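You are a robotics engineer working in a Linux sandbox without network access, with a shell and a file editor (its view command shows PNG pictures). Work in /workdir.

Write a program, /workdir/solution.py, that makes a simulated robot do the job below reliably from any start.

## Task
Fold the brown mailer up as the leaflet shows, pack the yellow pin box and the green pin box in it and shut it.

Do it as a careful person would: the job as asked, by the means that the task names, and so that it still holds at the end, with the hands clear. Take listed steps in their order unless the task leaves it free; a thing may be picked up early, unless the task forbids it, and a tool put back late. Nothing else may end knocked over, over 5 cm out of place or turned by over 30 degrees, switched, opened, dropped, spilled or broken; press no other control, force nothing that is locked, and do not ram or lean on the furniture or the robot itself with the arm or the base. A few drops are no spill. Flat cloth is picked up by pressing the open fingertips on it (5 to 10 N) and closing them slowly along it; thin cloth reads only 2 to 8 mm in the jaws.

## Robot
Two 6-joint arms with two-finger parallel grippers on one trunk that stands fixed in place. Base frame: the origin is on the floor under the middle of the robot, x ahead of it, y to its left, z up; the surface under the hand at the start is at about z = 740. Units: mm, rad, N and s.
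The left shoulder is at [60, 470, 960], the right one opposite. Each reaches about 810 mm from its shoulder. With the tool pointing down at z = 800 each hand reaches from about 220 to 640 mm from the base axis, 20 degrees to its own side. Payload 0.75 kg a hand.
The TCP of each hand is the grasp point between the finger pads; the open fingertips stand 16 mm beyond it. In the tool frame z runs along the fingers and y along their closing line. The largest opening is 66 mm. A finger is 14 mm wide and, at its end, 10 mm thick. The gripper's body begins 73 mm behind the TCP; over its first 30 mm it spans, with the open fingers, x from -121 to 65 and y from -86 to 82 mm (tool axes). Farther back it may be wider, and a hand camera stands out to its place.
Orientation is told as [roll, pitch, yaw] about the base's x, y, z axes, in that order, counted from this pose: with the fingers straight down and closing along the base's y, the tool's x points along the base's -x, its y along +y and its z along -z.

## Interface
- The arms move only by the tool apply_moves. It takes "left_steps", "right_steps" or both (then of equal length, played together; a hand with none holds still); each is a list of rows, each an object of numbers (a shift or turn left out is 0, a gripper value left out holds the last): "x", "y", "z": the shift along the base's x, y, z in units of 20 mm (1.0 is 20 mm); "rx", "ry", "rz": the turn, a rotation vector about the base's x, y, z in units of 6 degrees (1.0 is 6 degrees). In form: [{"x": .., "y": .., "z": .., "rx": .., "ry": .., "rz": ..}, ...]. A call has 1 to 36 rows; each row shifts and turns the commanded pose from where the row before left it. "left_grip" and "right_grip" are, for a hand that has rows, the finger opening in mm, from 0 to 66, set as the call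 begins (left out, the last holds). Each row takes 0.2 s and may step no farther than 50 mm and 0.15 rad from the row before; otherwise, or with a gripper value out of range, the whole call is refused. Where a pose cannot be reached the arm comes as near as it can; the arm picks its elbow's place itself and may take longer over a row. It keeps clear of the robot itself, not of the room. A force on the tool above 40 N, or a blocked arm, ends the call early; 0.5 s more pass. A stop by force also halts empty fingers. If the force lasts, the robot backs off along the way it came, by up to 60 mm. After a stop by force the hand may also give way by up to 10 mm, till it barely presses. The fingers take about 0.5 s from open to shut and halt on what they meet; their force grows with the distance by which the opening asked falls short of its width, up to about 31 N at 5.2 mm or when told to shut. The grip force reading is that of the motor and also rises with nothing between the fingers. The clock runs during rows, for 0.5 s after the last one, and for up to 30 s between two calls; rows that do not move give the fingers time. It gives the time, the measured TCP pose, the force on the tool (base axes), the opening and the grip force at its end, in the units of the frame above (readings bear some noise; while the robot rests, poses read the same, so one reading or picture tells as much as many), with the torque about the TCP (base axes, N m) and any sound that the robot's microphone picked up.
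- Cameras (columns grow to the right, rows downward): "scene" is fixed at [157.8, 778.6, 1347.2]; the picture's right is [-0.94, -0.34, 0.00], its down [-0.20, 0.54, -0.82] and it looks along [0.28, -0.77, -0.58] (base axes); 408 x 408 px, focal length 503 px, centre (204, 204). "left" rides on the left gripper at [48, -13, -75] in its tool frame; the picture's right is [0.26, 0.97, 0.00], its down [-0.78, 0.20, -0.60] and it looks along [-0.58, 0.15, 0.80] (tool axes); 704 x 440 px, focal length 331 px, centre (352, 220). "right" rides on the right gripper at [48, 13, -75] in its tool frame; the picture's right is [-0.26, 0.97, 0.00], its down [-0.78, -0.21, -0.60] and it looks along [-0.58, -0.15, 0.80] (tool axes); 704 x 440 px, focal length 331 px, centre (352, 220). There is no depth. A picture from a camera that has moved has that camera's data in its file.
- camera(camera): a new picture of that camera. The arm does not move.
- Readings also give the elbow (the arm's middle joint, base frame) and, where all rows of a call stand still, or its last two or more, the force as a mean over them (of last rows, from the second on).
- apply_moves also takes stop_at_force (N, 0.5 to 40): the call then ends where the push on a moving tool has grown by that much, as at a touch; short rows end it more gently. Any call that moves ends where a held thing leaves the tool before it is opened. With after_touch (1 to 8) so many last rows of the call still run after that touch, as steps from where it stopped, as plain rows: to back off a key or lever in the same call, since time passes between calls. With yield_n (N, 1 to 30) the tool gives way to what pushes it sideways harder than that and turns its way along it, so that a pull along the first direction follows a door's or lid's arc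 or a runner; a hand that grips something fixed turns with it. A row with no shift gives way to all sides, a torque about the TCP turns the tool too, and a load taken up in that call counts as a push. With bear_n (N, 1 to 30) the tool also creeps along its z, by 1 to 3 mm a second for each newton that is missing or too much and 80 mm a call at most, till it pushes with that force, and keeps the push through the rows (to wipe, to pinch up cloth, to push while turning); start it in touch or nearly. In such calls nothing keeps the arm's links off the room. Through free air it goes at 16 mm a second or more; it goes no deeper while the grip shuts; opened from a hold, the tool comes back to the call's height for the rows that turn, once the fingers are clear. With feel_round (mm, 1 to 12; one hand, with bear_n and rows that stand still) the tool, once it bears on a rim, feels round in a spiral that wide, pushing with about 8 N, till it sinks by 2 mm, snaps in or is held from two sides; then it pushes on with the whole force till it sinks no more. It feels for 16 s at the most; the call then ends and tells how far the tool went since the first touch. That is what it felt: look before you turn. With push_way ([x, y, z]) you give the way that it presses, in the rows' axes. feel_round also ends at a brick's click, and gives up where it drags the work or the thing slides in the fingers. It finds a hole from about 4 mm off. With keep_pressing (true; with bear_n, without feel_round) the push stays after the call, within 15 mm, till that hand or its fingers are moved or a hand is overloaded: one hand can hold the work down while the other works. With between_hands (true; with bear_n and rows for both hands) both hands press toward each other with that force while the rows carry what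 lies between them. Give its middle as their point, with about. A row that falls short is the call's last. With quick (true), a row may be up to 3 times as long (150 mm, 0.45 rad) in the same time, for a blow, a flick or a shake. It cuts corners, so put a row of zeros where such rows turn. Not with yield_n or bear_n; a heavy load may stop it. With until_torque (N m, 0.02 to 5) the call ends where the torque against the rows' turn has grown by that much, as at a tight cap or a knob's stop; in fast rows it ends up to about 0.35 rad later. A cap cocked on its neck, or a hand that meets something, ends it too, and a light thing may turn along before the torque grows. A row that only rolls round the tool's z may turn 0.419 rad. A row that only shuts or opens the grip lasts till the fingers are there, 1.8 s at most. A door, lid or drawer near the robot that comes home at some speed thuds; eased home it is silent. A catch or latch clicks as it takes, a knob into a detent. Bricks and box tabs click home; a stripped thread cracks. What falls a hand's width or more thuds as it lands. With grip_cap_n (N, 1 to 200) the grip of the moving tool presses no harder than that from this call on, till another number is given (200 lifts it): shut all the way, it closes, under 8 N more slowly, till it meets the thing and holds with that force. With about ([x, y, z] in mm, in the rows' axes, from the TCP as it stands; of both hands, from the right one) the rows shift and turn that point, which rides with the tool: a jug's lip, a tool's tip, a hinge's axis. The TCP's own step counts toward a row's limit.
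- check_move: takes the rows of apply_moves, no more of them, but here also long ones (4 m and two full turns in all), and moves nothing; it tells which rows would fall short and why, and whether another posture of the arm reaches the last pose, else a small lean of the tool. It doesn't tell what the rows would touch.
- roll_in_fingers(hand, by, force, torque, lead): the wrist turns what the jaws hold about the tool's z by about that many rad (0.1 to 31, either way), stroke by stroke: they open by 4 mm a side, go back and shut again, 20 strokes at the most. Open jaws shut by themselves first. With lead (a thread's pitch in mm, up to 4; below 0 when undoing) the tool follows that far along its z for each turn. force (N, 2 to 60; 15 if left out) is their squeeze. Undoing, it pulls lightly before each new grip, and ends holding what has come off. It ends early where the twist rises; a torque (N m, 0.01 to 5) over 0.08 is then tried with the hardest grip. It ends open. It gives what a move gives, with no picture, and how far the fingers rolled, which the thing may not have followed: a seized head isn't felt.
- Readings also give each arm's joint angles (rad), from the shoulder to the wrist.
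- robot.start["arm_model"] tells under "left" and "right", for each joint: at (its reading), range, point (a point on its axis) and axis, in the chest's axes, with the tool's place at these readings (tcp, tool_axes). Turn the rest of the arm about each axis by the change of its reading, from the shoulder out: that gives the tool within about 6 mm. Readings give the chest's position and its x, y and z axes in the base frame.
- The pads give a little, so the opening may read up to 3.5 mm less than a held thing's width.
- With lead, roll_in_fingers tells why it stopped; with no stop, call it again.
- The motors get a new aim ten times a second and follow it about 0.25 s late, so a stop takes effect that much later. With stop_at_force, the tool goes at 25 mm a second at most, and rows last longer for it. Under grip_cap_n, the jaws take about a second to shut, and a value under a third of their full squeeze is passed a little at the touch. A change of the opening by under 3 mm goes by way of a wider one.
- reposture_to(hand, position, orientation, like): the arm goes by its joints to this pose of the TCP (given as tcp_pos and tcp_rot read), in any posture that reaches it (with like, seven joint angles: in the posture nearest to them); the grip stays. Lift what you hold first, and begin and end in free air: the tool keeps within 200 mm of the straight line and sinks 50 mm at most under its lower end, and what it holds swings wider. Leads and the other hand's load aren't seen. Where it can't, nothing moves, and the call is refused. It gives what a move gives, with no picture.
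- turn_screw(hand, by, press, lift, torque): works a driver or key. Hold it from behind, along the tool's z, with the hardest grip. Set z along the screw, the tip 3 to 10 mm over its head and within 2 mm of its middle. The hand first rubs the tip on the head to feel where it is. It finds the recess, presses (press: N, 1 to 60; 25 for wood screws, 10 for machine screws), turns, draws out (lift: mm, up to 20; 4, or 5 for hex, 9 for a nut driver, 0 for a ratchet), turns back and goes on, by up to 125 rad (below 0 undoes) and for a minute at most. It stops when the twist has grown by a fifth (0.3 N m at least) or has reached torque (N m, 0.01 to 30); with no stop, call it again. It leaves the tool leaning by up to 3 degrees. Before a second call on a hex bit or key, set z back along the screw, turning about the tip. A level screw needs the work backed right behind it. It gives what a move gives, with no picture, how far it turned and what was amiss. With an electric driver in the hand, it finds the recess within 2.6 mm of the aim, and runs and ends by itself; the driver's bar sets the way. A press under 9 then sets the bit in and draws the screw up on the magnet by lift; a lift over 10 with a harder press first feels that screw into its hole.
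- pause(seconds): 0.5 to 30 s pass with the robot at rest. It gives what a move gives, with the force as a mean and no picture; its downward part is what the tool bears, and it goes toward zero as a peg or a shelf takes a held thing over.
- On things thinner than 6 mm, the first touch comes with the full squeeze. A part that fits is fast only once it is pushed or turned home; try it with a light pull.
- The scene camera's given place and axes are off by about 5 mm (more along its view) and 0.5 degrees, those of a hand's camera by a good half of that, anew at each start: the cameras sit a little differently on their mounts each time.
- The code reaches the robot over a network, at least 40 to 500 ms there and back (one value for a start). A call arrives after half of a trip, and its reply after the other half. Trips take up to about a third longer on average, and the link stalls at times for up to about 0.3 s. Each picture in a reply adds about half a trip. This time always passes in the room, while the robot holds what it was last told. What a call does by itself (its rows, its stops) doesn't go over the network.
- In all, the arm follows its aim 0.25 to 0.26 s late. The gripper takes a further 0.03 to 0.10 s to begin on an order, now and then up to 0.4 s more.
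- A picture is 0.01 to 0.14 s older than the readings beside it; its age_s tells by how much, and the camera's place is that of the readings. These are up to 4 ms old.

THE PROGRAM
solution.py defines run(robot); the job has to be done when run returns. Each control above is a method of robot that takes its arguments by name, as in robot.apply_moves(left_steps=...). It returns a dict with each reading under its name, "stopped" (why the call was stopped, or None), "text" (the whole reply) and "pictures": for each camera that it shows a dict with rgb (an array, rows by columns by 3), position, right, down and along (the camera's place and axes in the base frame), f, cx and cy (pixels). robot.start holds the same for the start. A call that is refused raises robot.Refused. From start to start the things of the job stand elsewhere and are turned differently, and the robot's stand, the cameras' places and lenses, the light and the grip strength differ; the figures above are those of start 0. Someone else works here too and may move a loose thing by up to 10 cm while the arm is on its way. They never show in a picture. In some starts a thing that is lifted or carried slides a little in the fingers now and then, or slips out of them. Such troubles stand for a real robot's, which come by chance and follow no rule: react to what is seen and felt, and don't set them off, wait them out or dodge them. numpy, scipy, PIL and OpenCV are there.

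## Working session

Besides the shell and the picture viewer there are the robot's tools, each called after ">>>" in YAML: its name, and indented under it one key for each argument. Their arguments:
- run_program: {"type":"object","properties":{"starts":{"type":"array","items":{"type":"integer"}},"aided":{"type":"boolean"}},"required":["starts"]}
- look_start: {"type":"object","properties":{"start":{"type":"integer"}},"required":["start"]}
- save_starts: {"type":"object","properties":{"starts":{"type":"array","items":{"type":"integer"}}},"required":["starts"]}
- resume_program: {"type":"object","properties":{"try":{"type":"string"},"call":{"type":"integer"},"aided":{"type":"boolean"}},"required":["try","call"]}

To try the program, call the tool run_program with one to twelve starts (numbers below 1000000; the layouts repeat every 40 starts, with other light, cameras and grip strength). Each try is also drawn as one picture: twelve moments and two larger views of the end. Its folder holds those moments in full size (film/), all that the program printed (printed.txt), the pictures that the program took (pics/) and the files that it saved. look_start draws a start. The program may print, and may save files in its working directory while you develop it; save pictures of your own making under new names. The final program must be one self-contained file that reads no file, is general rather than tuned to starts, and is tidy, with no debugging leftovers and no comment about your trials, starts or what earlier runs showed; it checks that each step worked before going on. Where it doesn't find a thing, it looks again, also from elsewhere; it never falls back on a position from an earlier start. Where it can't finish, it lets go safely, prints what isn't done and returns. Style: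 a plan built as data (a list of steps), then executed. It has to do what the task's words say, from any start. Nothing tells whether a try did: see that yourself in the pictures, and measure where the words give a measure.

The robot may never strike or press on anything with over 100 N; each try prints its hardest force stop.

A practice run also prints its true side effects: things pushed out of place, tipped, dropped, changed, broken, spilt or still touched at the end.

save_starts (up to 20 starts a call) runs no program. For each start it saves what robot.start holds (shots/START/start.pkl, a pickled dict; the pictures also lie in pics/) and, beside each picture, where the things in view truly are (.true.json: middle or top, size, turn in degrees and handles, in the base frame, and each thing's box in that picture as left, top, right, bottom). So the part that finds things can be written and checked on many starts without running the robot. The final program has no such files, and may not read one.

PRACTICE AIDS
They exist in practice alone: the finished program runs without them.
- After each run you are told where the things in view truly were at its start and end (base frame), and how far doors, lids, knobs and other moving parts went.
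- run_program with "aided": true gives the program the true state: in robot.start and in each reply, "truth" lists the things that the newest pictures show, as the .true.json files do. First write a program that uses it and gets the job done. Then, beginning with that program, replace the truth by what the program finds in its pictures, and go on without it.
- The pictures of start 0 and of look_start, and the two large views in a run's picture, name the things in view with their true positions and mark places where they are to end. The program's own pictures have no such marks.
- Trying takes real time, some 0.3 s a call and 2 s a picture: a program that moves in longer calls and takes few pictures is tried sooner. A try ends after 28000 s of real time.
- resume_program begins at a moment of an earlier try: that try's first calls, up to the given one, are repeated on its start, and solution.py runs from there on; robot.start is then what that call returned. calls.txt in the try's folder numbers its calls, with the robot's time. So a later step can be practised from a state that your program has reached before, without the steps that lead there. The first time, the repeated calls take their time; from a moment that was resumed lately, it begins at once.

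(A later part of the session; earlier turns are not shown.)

```bash
cd /workdir; ls; wc -l src/* exp/* dev/*.py; cat src/a_kin.py src/b_hands.py
```

```text
dev
exp
pics
runs
shots
solution.py
src
start0
  226 src/a_kin.py
   79 src/b_hands.py
  208 src/c_vision.py
   52 src/d_mailer.py
  169 exp/common.py
   17 exp/e1.py
   21 exp/e2.py
   20 exp/e3.py
    4 exp/e4.py
   14 exp/e5.py
    5 exp/e6.py
   29 dev/base.py
   10 dev/build.py
   29 dev/cal1.py
   76 dev/cal2.py
   15 dev/cal3.py
   33 dev/cal4.py
   57 dev/dry.py
   29 dev/fing.py
   34 dev/fing2.py
   15 dev/fing3.py
   25 dev/fr.py
   22 dev/fr2.py
   23 dev/geo.py
   13 dev/grip_view.py
   81 dev/harness.py
   28 dev/kin.py
   14 dev/layout.py
   16 dev/mont.py
    9 dev/mont2.py
   16 dev/plot.py
   31 dev/pre.py
   11 dev/reach.py
   17 dev/rect.py
   36 dev/shape.py
   15 dev/sheet.py
   16 dev/shelf.py
   15 dev/stiff.py
   21 dev/t_cal.py
   66 dev/vis0.py
 1617 total
import cv2
import numpy as np
from scipy import ndimage
from scipy.spatial.transform import Rotation

HANDS = ("left", "right")
SIDE = {"left": 1, "right": -1}
OTHER = {"left": "right", "right": "left"}
DOWN = np.diag([-1.0, 1.0, -1.0])   # tool axes with the fingers straight down
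TIP = np.array([0.0, 0.0, 15.0])    # middle between the fingertips' ends, in the tool frame
JOINTS = [0, 1, 3, 4, 5, 6]         # the readings list a seventh joint that never moves
UP = np.array([0.0, 0.0, 1.0])


class Trouble(Exception):
    """A step cannot be carried out, or did not work."""


# ------------------------------------------------------------------ geometry

def vec(*values):
    return np.array(values, float)


def unit(v):
    return np.asarray(v, float) / np.linalg.norm(v)


def skew(a):
    return np.array([[0, -a[2], a[1]], [a[2], 0, -a[0]], [-a[1], a[0], 0]], float)


def turn(rotvec):
    return cv2.Rodrigues(np.asarray(rotvec, float))[0]


def rotvec(rot):
    return Rotation.from_matrix(rot).as_rotvec()


def rot_x(deg):
    return turn([np.radians(deg), 0, 0])


def rot_y(deg):
    return turn([0, np.radians(deg), 0])


def rot_z(deg):
    return turn([0, 0, np.radians(deg)])


def orthonormal(m):
    u, _, v = np.linalg.svd(m)
    return u @ v


def frame(rot=None, pos=(0, 0, 0)):
    """A 4 x 4 pose."""
    t = np.eye(4)
    if rot is not None:
        t[:3, :3] = rot
    t[:3, 3] = pos
    return t


def inverse(t):
    return frame(t[:3, :3].T, -t[:3, :3].T @ t[:3, 3])


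def apply(t, points):
    return np.asarray(points, float) @ t[:3, :3].T + t[:3, 3]


def gap(a, b):
    """The shift and the rotation vector that lead from pose a to pose b."""
    return np.r_[b[:3, 3] - a[:3, 3], rotvec(b[:3, :3] @ a[:3, :3].T)]


def moved(t, step):
    return frame(turn(step[3:]) @ t[:3, :3], t[:3, 3] + step[:3])


def heading(t):
    return np.degrees(np.arctan2(t[1, 0], t[0, 0]))


def cosd(deg):
    return np.cos(np.radians(deg))


def sind(deg):
    return np.sin(np.radians(deg))


# ------------------------------------------------------------------ one arm

class Arm:
    """Kinematics of one arm, its reading errors, and the commands that cancel its friction and sag.

    All poses are those of the point between the fingertips' ends, with the tool's axes.
    """

    MASSES = ((1, 0.79, 1, 2, 0.7), (2, 0.32, 2, 4, 0.35), (3, 0.41, 2, 4, 0.85), (4, 0.72, 4, 5, 0.9))
    STIFFNESS = np.array([500, 280, 700, 120, 450, 40]) * 1000.0    # N mm per rad
    LOADED = np.array([0, 0.27, 0.4, 0, 0, 0])      # growth of each joint's friction per N m that it bears
    LOWER = np.array([-3.0, -1.75, 0.2, -3.0, -1.78, -3.0])
    UPPER = np.array([3.0, 1.18, 3.05, 3.0, 2.15, 3.0])

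    def __init__(self, start, hand):
        model = start["arm_model"][hand]
        chest = frame(np.array(start["chest axes"]).T, start["chest position"])
        self.hand = hand
        self.home = np.array(model["at"])[JOINTS]
        self.points = apply(chest, np.array(model["point"])[JOINTS])
        self.axes = np.array([unit(chest[:3, :3] @ model["axis"][j]) for j in JOINTS])
        self.tool = chest @ frame(orthonormal(np.array(model["tool_axes"]).T), model["tcp"]) @ frame(pos=TIP)
        self.offset = np.zeros(6)       # true minus read joint angles
        self.mount = np.eye(4)          # correction of the hand camera's pose in the tool frame
        self.read(start)
        self.goal = self.q.copy()       # where the joints were last meant to be
        self.aim = self.forward(self.q)[0]      # the sum of all rows sent so far
        self.slip = np.zeros(6)         # which way each joint's friction is loaded, -1 to 1
        self.push = np.zeros(3)         # the force that the fingertips are to put on what they touch
        # Servo model, learnt on the way: offset of the aim (6), friction band (6), sag per N m (6).
        self.servo = np.r_[0, 0, 9, np.radians([-0.85 * SIDE[hand], -0.7, 0]),
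                           np.radians([0.12, 0.44, 0.24, 0.22, 0.25, 0.15]), np.radians([0, 0.2, 0.07, 0.3, 0.6, 0])]
        self.aim_doubt = np.r_[3, 3, 5, np.radians([0.5, 0.5, 0.3])] ** 2
        self.servo_cov = np.diag(np.r_[self.aim_doubt, np.radians([0.04, 0.09, 0.07, 0.06, 0.06, 0.06]) ** 2,
                                       np.radians([0, 0.05, 0.05, 0.3, 0.3, 0]) ** 2])

    def forward(self, q):
        """Pose, Jacobian and the joints' places for joint angles q."""
        rot, pos = np.eye(3), np.zeros(3)
        points, axes = np.empty((6, 3)), np.empty((6, 3))
        for j in range(6):
            points[j], axes[j] = rot @ self.points[j] + pos, rot @ self.axes[j]
            rot = rot @ turn(self.axes[j] * (q[j] - self.home[j]))
            pos = points[j] - rot @ self.points[j]
        pose = frame(rot, pos) @ self.tool
        return pose, np.vstack([np.cross(axes, pose[:3, 3] - points).T, axes.T]), points

    def solve(self, pose, seed):
        """Joint angles near the seed that give the pose, or None."""
        q = np.array(seed, float)
        for _ in range(40):
            now, jac, _ = self.forward(q)
            error = gap(now, pose)
            if abs(error[:3]).max() < 0.05 and abs(error[3:]).max() < 3e-4:
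                return q
            step = np.linalg.lstsq(jac, error, rcond=None)[0]
            q += step * min(1.0, 0.35 / abs(step).max())
        return None

    def joints_for(self, pose, seed):
        """The readings at which the hand truly has this pose, or None if it is out of reach."""
        q = self.solve(pose, seed + self.offset)
        if q is None or (q - self.offset < self.LOWER).any() or (q - self.offset > self.UPPER).any():
            return None
        return q - self.offset

    def read(self, reply):
        rot = Rotation.from_euler("xyz", reply[self.hand + "_tcp_rot"]).as_matrix() @ DOWN
        self.read_pose = frame(rot, reply[self.hand + "_tcp_pos"]) @ frame(pos=TIP)
        coarse = np.array(reply[self.hand + "_joint angles"])[JOINTS]
        fine = self.solve(self.read_pose, coarse)
        self.q = coarse if fine is None else fine
        self.opening = reply[self.hand + "_grip_width"]

    @property
    def pose(self):
        """Where the hand truly is."""
        return self.forward(self.q + self.offset)[0]

    @property
    def goal_pose(self):
        return self.forward(self.goal + self.offset)[0]

    def _lead_terms(self, q):
        """How far the aim must lead the joints at q, as a linear map of the servo model."""
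        pose, jac, points = self.forward(q)
        load = np.zeros(6)
        for link, mass, a, b, share in self.MASSES:
            arms = points[a] + share * (points[b] - points[a]) - points[:link + 1]
            load[:link + 1] += (np.cross(arms, [0, 0, -0.00981 * mass]) * jac[3:, :link + 1].T).sum(1)
        carried = np.eye(6)
        carried[3:, 3:] = pose[:3, :3] @ self.tool[:3, :3].T
        friction = 1 + self.LOADED * abs(load - self.push @ jac[:3] / 1000)
        return pose, np.c_[-carried, jac * self.slip * friction, -jac * load], jac

    def rows_for(self, path):
        """Rows that take the joints along the path."""
        rows = []
        tcp = frame(pos=-TIP)
        for q in path:
            self.slip = np.clip(self.slip + (q - self.goal) / 0.0006, -1, 1)
            self.goal = q
            pose, terms, jac = self._lead_terms(q)
            aim = moved(pose, terms @ self.servo + jac @ (self.push @ jac[:3] / self.STIFFNESS))
            step = gap(self.aim @ tcp, aim @ tcp)
            step *= min(1.0, 49 / max(np.linalg.norm(step[:3]), 1e-9), 0.148 / max(np.linalg.norm(step[3:]), 1e-9))
            self.aim = moved(self.aim @ tcp, step) @ frame(pos=TIP)
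            rows.append(dict(zip(("x", "y", "z", "rx", "ry", "rz"),
                                 map(float, np.r_[step[:3] / 20, np.degrees(step[3:]) / 6]))))
        return rows

    def learn(self, before):
        """Update the servo model after a move through free air."""
        pose, terms, jac = self._lead_terms(self.q)
        sliding = (self.q - before) * self.slip > 0.002
        self.servo_cov[:6, :6] += np.diag(self.aim_doubt) * 0.01
        noise = np.diag(np.r_[0.8, 0.8, 0.8, 0.003, 0.003, 0.003] ** 2)
        doubt = terms[:, 6:12] * self.servo[6:12] * np.where(sliding, 0.2, 1.2)
        noise += doubt @ doubt.T
        surprise, spread = gap(pose, self.aim) - terms @ self.servo, terms @ self.servo_cov @ terms.T + noise
        spread *= max(1.0, surprise @ np.linalg.solve(spread, surprise) / 12)
        gain = self.servo_cov @ terms.T @ np.linalg.inv(spread)
        self.servo += gain @ surprise
        self.servo_cov -= gain @ terms @ self.servo_cov

    def lose_aim(self):
        """The controller has set its aim to where the arm stands."""
        self.goal, self.slip, self.aim = self.q.copy(), np.zeros(6), self.forward(self.q)[0]
        self.servo[:6] = 0
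        self.servo_cov[:6], self.servo_cov[:, :6] = 0, 0
        self.servo_cov[:6, :6] = np.diag(self.aim_doubt) * 2


# ------------------------------------------------------------------ both hands

class Hands:
    """Moves the two hands along paths of true poses and takes pictures."""

    def __init__(self, robot):
        self.robot = robot
        self.arms = {hand: Arm(robot.start, hand) for hand in HANDS}
        self.reply = robot.start

    def _send(self, paths, free, **options):
        before = {hand: self.arms[hand].q for hand in paths}
        rows = {hand + "_steps": self.arms[hand].rows_for(path) for hand, path in paths.items()}
        self.reply = self.robot.apply_moves(**rows, **options)
        for arm in self.arms.values():
            arm.read(self.reply)
        short = [key for key in self.reply if "out of reach" in key]
        for hand in paths:
            if self.reply["stopped"] or any(key.startswith(hand) for key in short):
                self.arms[hand].lose_aim()
            elif hand in free:
                self.arms[hand].learn(before[hand])
        if self.reply["stopped"]:
            raise Trouble("a move was stopped: " + self.reply["stopped"])
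        if short:
            raise Trouble(short[0] + ": " + self.reply[short[0]])

    def trace(self, ways, step, seeds=None):
        """Joint paths, of equal length, along straight pieces through each hand's poses."""
        paths = {hand: [] for hand in ways}
        seeds = dict(seeds or {hand: self.arms[hand].goal for hand in ways})
        last = {hand: self.arms[hand].forward(seeds[hand] + self.arms[hand].offset)[0] for hand in ways}
        for k in range(max(map(len, ways.values()))):
            gaps = {hand: gap(last[hand], way[min(k, len(way) - 1)]) for hand, way in ways.items()}
            count = max(max(np.linalg.norm(g[:3]) / step, np.linalg.norm(g[3:]) / min(0.11, 0.015 * step))
                        for g in gaps.values())
            count = max(1, int(np.ceil(count - 0.05)))
            for hand, g in gaps.items():
                for share in np.arange(1, count + 1) / count:
                    q = self.arms[hand].joints_for(moved(last[hand], g * share), seeds[hand])
                    if q is None or abs(q - seeds[hand]).max() > 0.7:
                        raise Trouble("the %s hand cannot reach a place that it needs" % hand)
                    paths[hand].append(q)
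                    seeds[hand] = q
                last[hand] = moved(last[hand], g)
        return paths

    def play(self, paths, free=(), grips=None, **options):
        options.update({hand + "_grip": float(width) for hand, width in (grips or {}).items()})
        length = len(next(iter(paths.values())))
        calls = -(-length // 36)
        for k in range(calls):
            part = slice(k * length // calls, (k + 1) * length // calls)
            self._send({hand: path[part] for hand, path in paths.items()}, free, **options)

    def move(self, ways, step=25, touching=(), push=None, grips=None, settle=None, **options):
        """Move each hand through its poses, step mm a row. Hands that are touching something keep their push."""
        ways = {hand: way if isinstance(way, list) else [way] for hand, way in ways.items()}
        push = push or {}
        free = [hand for hand in ways if hand not in touching and hand not in push]
        for hand in ways:
            self.arms[hand].push = np.array(push.get(hand, (0, 0, 0)), float)
            if hand not in touching:
                self.arms[hand].goal = self.arms[hand].q.copy()
        self.play(self.trace(ways, step), free, grips, **options)
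        for _ in range(3 if settle else 0):
            off = [hand for hand in free if np.linalg.norm(gap(self.arms[hand].pose, ways[hand][-1])[:3]) > settle]
            if not off:
                break
            self.move({hand: ways[hand][-1] for hand in off}, step=2)

    def grip(self, grips, **options):
        """Set the openings while the hands stand still."""
        self.play({hand: [self.arms[hand].goal] for hand in grips}, grips=grips, **options)

    def look(self, name):
        return View(self.robot.camera(camera=name)["pictures"][name], self.arms.get(name))
```

```bash
cd /workdir; cat src/c_vision.py src/d_mailer.py; cat exp/common.py; cat exp/e6.py
```

```text
# ------------------------------------------------------------------ pictures

class View:
    """One picture, with what is needed to project into it."""

    def __init__(self, picture, arm=None):
        self.rgb = np.asarray(picture["rgb"])
        self.focal = picture["f"]
        self.centre = vec(picture["cx"] - 0.5, picture["cy"] - 0.5)
        axes = np.stack([picture["right"], picture["down"], picture["along"]], 1)
        self.given = frame(orthonormal(axes), picture["position"])
        self.arm = arm
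        if arm:
            self.q, self.opening = arm.q.copy(), arm.opening
            self.on_tool = inverse(arm.read_pose) @ self.given
        smooth = cv2.GaussianBlur(self.rgb.astype(np.float32), (0, 0), 0.7)
        self.light = smooth.mean(2)
        self.warm = smooth[..., 0] - smooth[..., 2]

    @property
    def pose(self):
        """The camera's pose by the calibration as it stands."""
        if not self.arm:
            return self.given
        return self.arm.forward(self.q + self.arm.offset)[0] @ self.on_tool @ self.arm.mount

    def project(self, points):
        """Pixels of points given in the camera's frame."""
        return points[..., :2] / np.maximum(points[..., 2:], 1.0) * self.focal + self.centre

    def sample(self, image, pixels, outside=np.nan, order=1):
        return ndimage.map_coordinates(image, [pixels[..., 1], pixels[..., 0]], order=order, cval=outside)

    def own_fingers(self):
        """Mask of the pixels that the camera's own hand may cover."""
        mask = np.zeros(self.light.shape, np.uint8)
        to_camera = inverse(self.on_tool @ self.arm.mount)
        for side in (1, -1):
            pixels = self.project(apply(to_camera, finger_corners(side, self.opening, 58)))
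            cv2.fillConvexPoly(mask, cv2.convexHull(np.clip(pixels, -5000, 5000).astype(np.int32)), 1)
        return cv2.dilate(mask, np.ones((21, 21), np.uint8)).astype(np.float32)


def finger_corners(side, opening, length):
    """Corners of a finger's last stretch, a tapering wedge, in the fingertip frame."""
    return np.array([[x, side * (opening / 2 + y), 1 - s] for s in (0, length)
                     for x in (-2 - 0.42 * s, 8 + 0.18 * s) for y in (0.138 * s, 1.7 + 0.5 * s)])


def find_edges(view, image, points, along, outward, reach, blocked=None, least=1.5):
    """Look for a fall of the image's value across model edges, given in the camera's frame.

    Returns which samples found one, the pixels found and the edges' normals in the picture.
    """
    pixels = view.project(points)
    tangent = view.project(points + 0.1 * along) - pixels
    normal = np.c_[-tangent[:, 1], tangent[:, 0]] / (np.linalg.norm(tangent, axis=1)[:, None] + 1e-9)
    normal *= np.sign(((view.project(points + 0.1 * outward) - pixels) * normal).sum(1))[:, None]
    span = np.arange(-reach - 2, reach + 2.01, 0.5)
    line = pixels[:, None] + normal[:, None] * span[None, :, None]
    fall = -ndimage.gaussian_filter1d(view.sample(image, line), 2, axis=1, order=1, mode="nearest", truncate=2.5)
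    if blocked is not None:
        fall[view.sample(blocked, line, 1, 0) > 0] = np.nan
    rows, middle = np.arange(len(points)), len(span) // 2
    best = np.nan_to_num(fall[:, 3:-3], nan=-1e9).argmax(1) + 3
    before, peak, after = fall[rows, best - 1], fall[rows, best], fall[rows, best + 1]
    seen = np.isfinite(fall[:, middle]) & (points[:, 2] > 15)
    found = seen & (peak > least) & (peak >= before) & (peak >= after)
    shift = span[best] + np.nan_to_num(0.25 * (before - after) / np.minimum(before - 2 * peak + after, -1e-6))
    return seen, found, pixels + normal * shift[:, None], normal


def edge_terms(view, points, targets, normal):
    """Pixel errors of edge points, and how they change with a small move of the camera in its own frame."""
    error = ((targets - view.project(points)) * normal).sum(1)
    depth = np.maximum(points[:, 2:], 1.0)
    pull = view.focal / depth * np.c_[normal, -(normal * points[:, :2]).sum(1, keepdims=True) / depth]
    return error, np.c_[-pull, np.cross(pull, points)]


def nudged(pose, step):
    return pose @ frame(turn(step[3:]), step[:3])


# ------------------------------------------------------------------ the flat blank

CARD = 3.0
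# Left half of the blank's outline. The mailer's frame lies on the table under the middle of the base,
# with x toward the lid and y to the left.
HALF_OUTLINE = np.array([
    (-106.3, 10), (-106.3, 89.8), (-104.3, 89.8), (-103, 112), (-88.3, 137.2), (-56, 137.2), (-53, 134), (-53, 93),
    (-51.5, 93), (-51.5, 148.2), (-48.9, 148.2), (-45.8, 208.1), (-8, 208.1), (-8, 210.5), (8, 210.5), (8, 208.1),
    (45.8, 208.1), (48.9, 148.2), (51.5, 148.2), (51.5, 93), (53, 93), (53, 134), (56, 137.2), (88.3, 137.2),
    (103, 112), (104.3, 89.8), (106.6, 89.8), (106.6, 82.7), (110, 82.7), (111.5, 89), (116.8, 100.7), (129, 112.9),
    (141.5, 122.1), (151.7, 128.1), (184.2, 128.1), (200.1, 82.8), (206, 82.8), (206, 77.5), (236, 77.6),
    (244.8, 75), (251.6, 69), (255.8, 60.4), (255.8, 0)])
OUTLINE = np.vstack([HALF_OUTLINE, (HALF_OUTLINE * [1, -1])[-2::-1]])


def outline_samples():
    """Points on the blank's free edges, with their outward normals."""
    points, normals = [], []
    for a, b in zip(OUTLINE, OUTLINE[1:]):
        length = np.linalg.norm(b - a)
        slit = 50 < abs(a[0]) < 54 and a[0] == b[0]
        if length > 6 and not slit:
            for s in np.arange(2, length - 1.9, 3):
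                points.append(a + (b - a) * s / length)
                normals.append([(a[1] - b[1]) / length, (b[0] - a[0]) / length])
    return np.array(points), np.array(normals)


def fit_blank(view, camera, reaches):
    """Refine the camera's pose in the mailer's frame on the flat blank's outline.

    Returns the pose, its information matrix, and how many of the edge samples in view agree with it.
    """
    flat, normals = outline_samples()
    zero = np.zeros(len(flat))
    blocked = view.own_fingers()
    for reach in reaches:
        facing = ((camera[:2, 3] - flat) * normals).sum(1) > 0
        model = np.c_[flat, np.where(facing, 0, CARD)]
        rot = camera[:3, :3]
        seen, found, targets, normal = find_edges(
            view, view.warm, apply(inverse(camera), model), np.c_[normals[:, 1], -normals[:, 0], zero] @ rot,
            np.c_[normals, zero] @ rot, reach, blocked)
        if found.sum() < 30:
            return camera, np.zeros((6, 6)), 0, seen.sum()
        scale = max(reach / 6, 0.5)
        damping = np.diag([1e-2] * 3 + [1e3] * 3) * (4 * scale ** 2 if reach > 8 else 0.01)
        for _ in range(4):
            error, jac = edge_terms(view, apply(inverse(camera), model[found]), targets[found], normal[found])
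            weight = 1 / (1 + (error / scale) ** 2)
            info = jac.T @ (jac * weight[:, None])
            camera = nudged(camera, np.linalg.solve(info + damping, jac.T @ (weight * error)))
    return camera, info / 9, int((abs(error) < 1.2).sum()), seen.sum()


def fit_fingers(views):
    """Where the hand camera is in the fingertip frame, from the fingers' outline: pose and information matrix."""
    view = views[0]
    light = np.minimum(np.max([v.light for v in views], 0), 110)
    points, along, outward = [], [], []
    for side in (1, -1):
        y = side * view.opening / 2
        for first, way, spots, out in (
                ((-2, y, 1), (1, 0, 0), np.arange(2, 8.1, 0.5), (0, 0, 1)),
                ((-2, y, 1), (-0.42, side * 0.138, -1), np.arange(2, 15), (-1, 0, 0)),
                ((8, y + side * 1.7, 1), (0.176, side * 0.54, -1), np.arange(2, 15), (1, 0, 0))):
            points += [np.add(first, np.multiply(way, s)) for s in spots]
            along += [way] * len(spots)
            outward += [out] * len(spots)
    points, along, outward = np.array(points), np.array(along, float), np.array(outward, float)
    camera = view.on_tool
    for reach in (22, 14, 8, 4, 3):
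        rot = camera[:3, :3]
        _, found, targets, normal = find_edges(view, -light, apply(inverse(camera), points), along @ rot,
                                               outward @ rot, reach)
        for _ in range(4):
            error, jac = edge_terms(view, apply(inverse(camera), points[found]), targets[found], normal[found])
            weight = 1 / (1 + (error / max(reach / 4, 0.7)) ** 2)
            info = jac.T @ (jac * weight[:, None])
            step = np.linalg.solve(info[:3, :3] + 0.01 * np.eye(3), (jac.T @ (weight * error))[:3])
            camera = nudged(camera, np.r_[step, 0, 0, 0])
    good = (abs(error) < 1.5).sum() > 0.7 * len(points)
    return camera, info / 30 * good


def calibrate(arms, blank, sightings, fingers):
    """Solve for both arms' joint offsets and camera mounts and the blank's pose; returns that pose.

    sightings: (view, camera pose in the mailer's frame, information); fingers: per hand, fit_fingers' result.
    """
    spread = np.r_[np.tile(np.r_[0.04, 0.004, 0.004, 0.07, 0.05, 0.07, 2.5, 2.5, 2.5, 0.006, 0.006, 0.006], 2),
                   100, 100, 3, 1]
    x = np.r_[np.zeros(24), 0, 0, 0, 0]
    for k, hand in enumerate(HANDS):
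        x[12 * k:12 * k + 12] = np.r_[arms[hand].offset, gap(np.eye(4), arms[hand].mount)]
    floor = np.diag([0.4] * 3 + [0.0015] * 3) ** 2
    for round_ in range(7):
        lhs, rhs = np.diag(spread ** -2), -x / spread ** 2
        place = moved(blank, np.r_[x[24:27], 0, 0, x[27]])
        for k, hand in enumerate(HANDS):
            arms[hand].offset = x[12 * k:12 * k + 6].copy()
            arms[hand].mount = nudged(np.eye(4), x[12 * k + 6:12 * k + 12])
        for view, camera, info in sightings:
            k = 12 * HANDS.index(view.arm.hand)
            pose, (tip, arm_jac, _) = view.pose, view.arm.forward(view.q + view.arm.offset)
            to_camera = np.kron(np.eye(2), pose[:3, :3].T)
            lever = np.eye(6)
            lever[:3, 3:] = -skew(pose[:3, 3] - tip[:3, 3])
            jac = np.zeros((6, 28))
            jac[:, k:k + 6], jac[:, k + 6:k + 12] = to_camera @ lever @ arm_jac, np.eye(6)
            jac[:, 24:] = -to_camera @ np.c_[np.eye(6)[:, :3], np.r_[np.cross(UP, pose[:3, 3] - place[:3, 3]), UP]]
            error = to_camera @ gap(pose, place @ camera)
            weight = np.linalg.inv(np.linalg.inv(info) + floor)
            if round_ > 2:
                weight /= 1 + error @ weight @ error / 30
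            lhs, rhs = lhs + jac.T @ weight @ jac, rhs + jac.T @ weight @ error
        for hand, (view, camera, info) in fingers.items():
            part = slice(12 * HANDS.index(hand) + 6, 12 * HANDS.index(hand) + 12)
            lhs[part, part] += info
            rhs[part] += info @ gap(np.eye(4), inverse(view.on_tool @ arms[hand].mount) @ camera)
        x += np.linalg.solve(lhs, rhs)
    return place


# ------------------------------------------------------------------ the mailer as a jointed model

def crease_table():
    """Each panel's parent, and a point on its crease and the crease's direction in the flat blank."""
    table = {"front wall": ("base", (-51.5, 0), (0, 1)), "back wall": ("base", (51.5, 0), (0, -1)),
             "lid": ("back wall", (106.3, 0), (0, -1)), "tuck flap": ("lid", (206.1, 0), (0, -1))}
    for hand, side in SIDE.items():
        for name, parent, y in (("front ear", "front wall", 89.8), ("back ear", "back wall", 89.8),
                                ("lid wing", "lid", 82.0), ("outer wall", "base", 93.2),
                                ("wall top", hand + " outer wall", 148.2), ("inner wall", hand + " wall top", 155.2)):
            table[hand + " " + name] = (parent, (0, side * y), (side, 0))
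    return table


CREASES = crease_table()


def panel_pose(name, angles):
    """Takes points of the flat blank to where this panel has them, in the mailer's frame."""
    if name == "base":
        return np.eye(4)
    parent, point, axis = CREASES[name]
    rot = turn(np.radians(angles.get(name, 0.0)) * vec(*axis, 0))
    point = vec(*point, CARD / 2)
    return panel_pose(parent, angles) @ frame(rot, point - rot @ point)


def panel_table():
    """Each panel's corners in the flat blank."""
    def mirrored(half):
        return half + [(x, -y) for x, y in half[::-1]]

    table = {"base": mirrored([(-51.5, 93.2), (51.5, 93.2)]),
             "front wall": mirrored([(-106.3, 89.8), (-51.5, 89.8)]),
             "back wall": mirrored([(51.5, 89.8), (106.3, 89.8)]),
             "lid": mirrored([(106.3, 82), (206.1, 82)]),
             "tuck flap": mirrored([(206.1, 77.5), (236, 77.5), (244.8, 75), (251.6, 69), (255.8, 60.4)])}
    ear = [(53, 89.8), (53, 134), (56, 137.2), (88.3, 137.2), (103, 112), (104.3, 89.8)]
    sided = {"back ear": ear, "front ear": [(-x, y) for x, y in ear[::-1]],
             "lid wing": [(110, 82), (116.8, 100.7), (129, 112.9), (151.7, 128.1), (184.2, 128.1), (200.1, 82)],
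             "outer wall": [(-51.5, 93.2), (-51.5, 148.2), (51.5, 148.2), (51.5, 93.2)],
             "wall top": [(-48.9, 148.2), (-48.6, 155.2), (48.6, 155.2), (48.9, 148.2)],
             "inner wall": [(-48.6, 155.2), (-45.8, 208.1), (45.8, 208.1), (48.6, 155.2)]}
    for name, corners in sided.items():
        table["left " + name] = corners
        table["right " + name] = [(x, -y) for x, y in corners[::-1]]
    return {name: np.array(corners, float) for name, corners in table.items()}


PANELS = panel_table()
DRY = 'dry' in __import__('os').getcwd()
def tool(pos, lean=0, toward=0, spin=0):
    """fingers lean by `lean` degrees from straight down, pointing to heading `toward`; spin about vertical first"""
    return frame(turn(np.radians(lean) * vec(sind(toward), -cosd(toward), 0)) @ rot_z(spin) @ DOWN, pos)

class Job:
    pass

def survey(job):
    H = job.hands; B = job.box
    sightings = []; views = {h: [] for h in HANDS}
    for aim, z, yaw, pit, rol in (((60, 60), 150, 0, 10, 0), ((40, 60), 130, -60, 0, -25), ((60, 40), 140, -85, 15, -5), ((30, 60), 110, -25, -15, -10)):
        ways = {}
        for h in HANDS:
            g = SIDE[h]
            R = rot_x(rol * g) @ rot_z(yaw * g) @ rot_y(pit) @ DOWN
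            d = R @ vec(-.3, 0, .95)
            p = apply(B, [aim[0], aim[1] * g, 0]) - d * z / -d[2]
            p[0] = max(p[0], 290)
            p[1] = g * max(g * p[1], g * B[1, 3] + 175)
            ways[h] = frame(R, p)
        H.move(ways, step=40)
        show(job)
        for h in HANDS:
            v = H.look(h); views[h].append(v)
            C, info, n, seen = fit_blank(v, inverse(B) @ v.pose, (40, 30, 20, 12, 8, 5, 4, 4))
            log(h, n, seen)
            if n > 60 and n > .6 * seen: sightings.append((v, C, info))
    F = {h: (views[h][0],) + fit_fingers(views[h]) for h in HANDS}
    job.box = calibrate(H.arms, B, sightings, F)
    log("box", gap(B, job.box), [np.degrees(a.offset) for a in H.arms.values()])


def begin(robot):
    if RESUME:
        job = restore(robot, Job)
    else:
        job = Job(); job.hands = Hands(Spy(robot)); job.box = true_blank(job.hands.robot.truth)
        B = true_box(job.hands.robot); survey(job); job.shift = job.box @ inverse(B)
        checkpoint("cal", job)
    return job, job.hands

def run(robot):
    try:
        main(robot)
    except Trouble as e:
        import traceback
        log("TROUBLE", e); print("TROUBLE", e, [x.line[:80] for x in traceback.extract_tb(e.__traceback__)][1])

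def true_box(spy):
    T = spy.truth; m = T["brown mailer"]
    yaws = [m["yaw"] + 90]
    for n, off in (("front wall", -90), ("back wall", 90), ("left outer wall", 0), ("right outer wall", 180)):
        if "brown mailer " + n in spy.fresh:
            a = T["brown mailer " + n]["axis"]; yaws.append(np.degrees(np.arctan2(a[1], a[0])) + off)
    return frame(rot_z(np.mean((np.array(yaws) + 90) % 180 - 90)), [m["centre"][0], m["centre"][1], 740])

def retruth(job):
    if "brown mailer" not in job.hands.robot.fresh: job.hands.look("scene")
    if not DRY: job.box = job.shift @ true_box(job.hands.robot)

def press(job, h, x, y, w=0, lean=40, force=18, z=70):
    """h holds the base down at (x, y), leaning out to its side"""
    H = job.hands; g = SIDE[h]
    P = lambda z: job.box @ tool((x, y, 3 + 7 * sind(lean) + z), lean, -90 * g, -90 * g)
    H.move({h: P(z)}, grips={h: w}); H.move({h: P(6)}); H.move({h: P(0)}, step=3, push={h: (0, 0, -force)})

def up(job, h, z=50):
    job.hands.move({h: frame(pos=(0, 0, z)) @ job.hands.arms[h].pose})

def pry(job, h, edge, inward, length, top=48, spin=0, half=9.5, force=11, lean=2):
    H = job.hands; inward = vec(*inward, 0); edge = vec(*edge, 0)
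    toward = np.degrees(np.arctan2(-inward[1], -inward[0]))
    P = lambda d, z: job.box @ tool(edge + inward * (d - half) + UP * z, lean, toward, spin)
    def where():
        p = apply(inverse(job.box), H.arms[h].pose[:3, 3]); return (p - edge) @ inward + half, p[2]
    F = job.box[:3, :3] @ inward * force
    H.move({h: P(-8, 40)}, grips={h: 0}); H.move({h: P(-6, 4)}, step=12)
    H.move({h: P(-5, -1.5)}, step=2, push={h: -3 * UP})
    H.move({h: P(1, where()[1] - .5)}, step=2, push={h: F * .7 - 5 * UP}); d0, z0 = where()
    H.move({h: P(d0 + .7, z0 - .7)}, step=2, push={h: F - 10 * UP})
    d, floor = where(); show(job, "edge d%.1f %.1f floor %.1f %.1f" % (d0, d, z0, floor), [h])
    arc = lambda a: P(d + length * (1 - cosd(a)) + min(a, 6) / 6, floor + length * sind(a))
    H.move({h: [arc(a) for a in (2, 4, 7, 11, 16)] + [arc(a) for a in np.linspace(22, top, 5)]}, step=6, push={h: F}); show(job, "pry", [h])
    d, z = where()
    H.move({h: [P(d - 6, z + 7), P(d - 8, z + 25)]}, step=10); show(job, "pried", [h])

def now(job, name):
    return job.hands.robot.truth["brown mailer " + name]["now"] if not DRY else 20

def slide(job, target, x=-8, y=128):
    H = job.hands
    both = lambda B, z: {h: B @ tool((x, SIDE[h] * y, 6.5 + z), 30, -90 * SIDE[h], -90 * SIDE[h]) for h in HANDS}
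    P = {h: (0, 0, -6) for h in HANDS}
    H.move({h: [both(job.box, 60)[h], both(job.box, 6)[h]] for h in HANDS}, grips={h: 0 for h in HANDS})
    H.move(both(job.box, 0), step=3, push=P)
    g = gap(job.box, target); n = int(np.linalg.norm(g[3:]) / .15) + 1
    H.move({h: [both(moved(job.box, g * k / n), 0)[h] for k in range(1, n + 1)] for h in HANDS}, step=10, push=P)
    H.move(both(target, 50), step=10)
    job.box = target; retruth(job); log("slid", gap(target, job.box)[:2], heading(job.box) - heading(target))

def place(job, x, y, hd=0):
    return frame(rot_z(hd), (x, y, job.box[2, 3]))

def fold_back(job):
    H = job.hands
    if not hasattr(job, "w"):
        press(job, "left", 160, 50, 40)
        pry(job, "right", (166, -128), (0, 1), 46)
        up(job, "left"); retruth(job)
        press(job, "left", -40, 84, 50, 52, 22); retruth(job); job.w = 1; checkpoint("wing", job)
    def wing(wall, lid, phi, r=30, up=0):
        return job.box @ panel_pose("right lid wing", {"back wall": wall, "lid": lid, "right lid wing": phi}) @ tool((168, -82 - r, 1.5 + up), 90, 90)
    low = lambda y, z, lean=40: job.box @ tool((168, y, z), lean, 90) @ frame(pos=(0, 22, 0))
    H.move({"right": low(-150, 40)}, grips={"right": 44}); H.move({"right": low(-140, 10)}); H.look("right")
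    H.move({"right": low(-138, 5)}, step=3, push={"right": -2 * UP}); show(job, "low", ["right"])
    H.move({"right": [low(-124, 5.5), low(-118, 15, 44), low(-104, 20, 46)]}, step=4, touching=HANDS); show(job)
    H.move({"right": wing(0, 0, 44, 28, 0)}, step=8, grips={"right": 0}, touching=HANDS); show(job)
    for part in (((10, 0, 40), (25, 0, 32), (45, 0, 20), (70, 0, 0)), ((90, 0, -15),), ((110, 0, -25),)):
        H.move({"right": [wing(*s) for s in part]}, step=8, touching=HANDS); show(job, "wall%d" % part[-1][0])
    H.robot.pause(seconds=5); H.look("left"); show(job)
    H.move({"right": [wing(90, 0, -15), wing(64, 0, -5)]}, step=8, touching=HANDS); show(job)
    H.grip({"right": 30})
    H.move({"right": wing(64, 0, -5, 70)}); H.look("scene"); show(job)
    retruth(job)

PAD = np.array([[x, y, 0] for x in (-7, 7) for y in (-9.5, 9.5)])
def touch(name, angles, spot, R, off=0, side=-1):
    T = panel_pose(name, angles); n = -side * T[:3, 2]; c = PAD @ R.T; k = (c @ n).argmax()
    return frame(R, apply(T, (*spot, 1.5 + side * (1.5 + off))) - c[k])

def rot(lean, toward, spin): return tool((0, 0, 0), lean, toward, spin)[:3, :3]

def fold_back2(job, top=155):
    H = job.hands
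    def behind(a, off=0, y=-76):
        lean, toward = np.interp(a, (64, 110, 155), (61, 58, 50)), np.interp(a, (64, 110, 155), (121, 121, 112))
        r = np.interp(a, (50, 120, 155), (50, 45, 45))
        return job.box @ touch("back wall", {"back wall": a}, (51.5 + r, y), rot(lean, toward, toward), off)
    a0 = now(job, "back wall") if not DRY else 62
    H.move({"right": behind(a0, 14, -160)}, grips={"right": 0}); H.move({"right": behind(a0, 8)}, step=10)
    F = lambda a, k=1: k * .058 * a * job.box[:3, :3] @ vec(-sind(a), 0, cosd(a))
    for part in ((a0, 95), (110, 125), (140, top)):
        H.move({"right": [behind(a) for a in part]}, step=6, push={"right": F(part[-1])}); show(job, "a%d" % part[-1])
    H.robot.pause(seconds=7); H.look("left"); show(job, "", [])
    H.move({"right": [behind(a) for a in (130, 110, 90)] + [behind(80, 8), behind(80, 20, -160)]}, step=10, touching=HANDS); H.look("left"); show(job)
    retruth(job)

def fold_front(job, top=155, y=35):
    H = job.hands
    press(job, "left", 17, 84, 28, 52, 22, z=40); retruth(job); show(job)
    pry(job, "right", (-106.3, y), (1, 0), 54.8, half=7, top=46); retruth(job)
    a0 = now(job, "front wall")
    def before(a, r, off=0):
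        return job.box @ touch("front wall", {"front wall": a}, (-51.5 - r, y), rot(np.interp(a, (40, 155), (16, 33)), 0, 0), off)
    e = vec(-51.5 - 54.8 * cosd(a0), y, 54.8 * sind(a0))
    low = lambda dx, z: job.box @ tool((e[0] - 7 - (e[2] - 4) * .29 + dx, y, z), 16, 0, 0)
    H.move({"right": [low(-10, 60)]}); H.move({"right": low(-6, 5)}, step=12); show(job, "low", ["right"])
    F = lambda a, k=1: k * .058 * a * job.box[:3, :3] @ vec(sind(a), 0, cosd(a))
    H.move({"right": [low(2, 5), low(9, 16), before(55, 42)]}, step=5, push={"right": F(50)}); show(job, "scoop")
    for part in ((75, 95), (110, 125), (140, top)):
        H.move({"right": [before(a, 43) for a in part]}, step=6, push={"right": F(part[-1])}); show(job, "a%d" % part[-1])
    H.robot.pause(seconds=7); H.look("left"); show(job, "", [])
    H.move({"right": [before(a, 43) for a in (130, 110, 90)] + [before(80, 43, 5), before(80, 90, 5)]}, step=10, touching=HANDS); H.look("left"); show(job)
    retruth(job)

def leave(job, h):
    p = apply(inverse(job.box), job.hands.arms[h].pose[:3, 3]); T = job.hands.arms[h].pose
    job.hands.move({h: [frame(pos=(0, 0, 8)) @ T, frame(pos=job.box[:3, :3] @ vec(0, SIDE[h] * 175 - p[1], 60)) @ T]}, step=15)
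def main(robot):
    job, H = begin(robot)
    retruth(job); fold_back2(job, 160); leave(job, "left"); retruth(job); checkpoint("back", job)
    slide(job, place(job, 398, -10)); checkpoint("slid2", job)
    fold_front(job); checkpoint("front", job)
```

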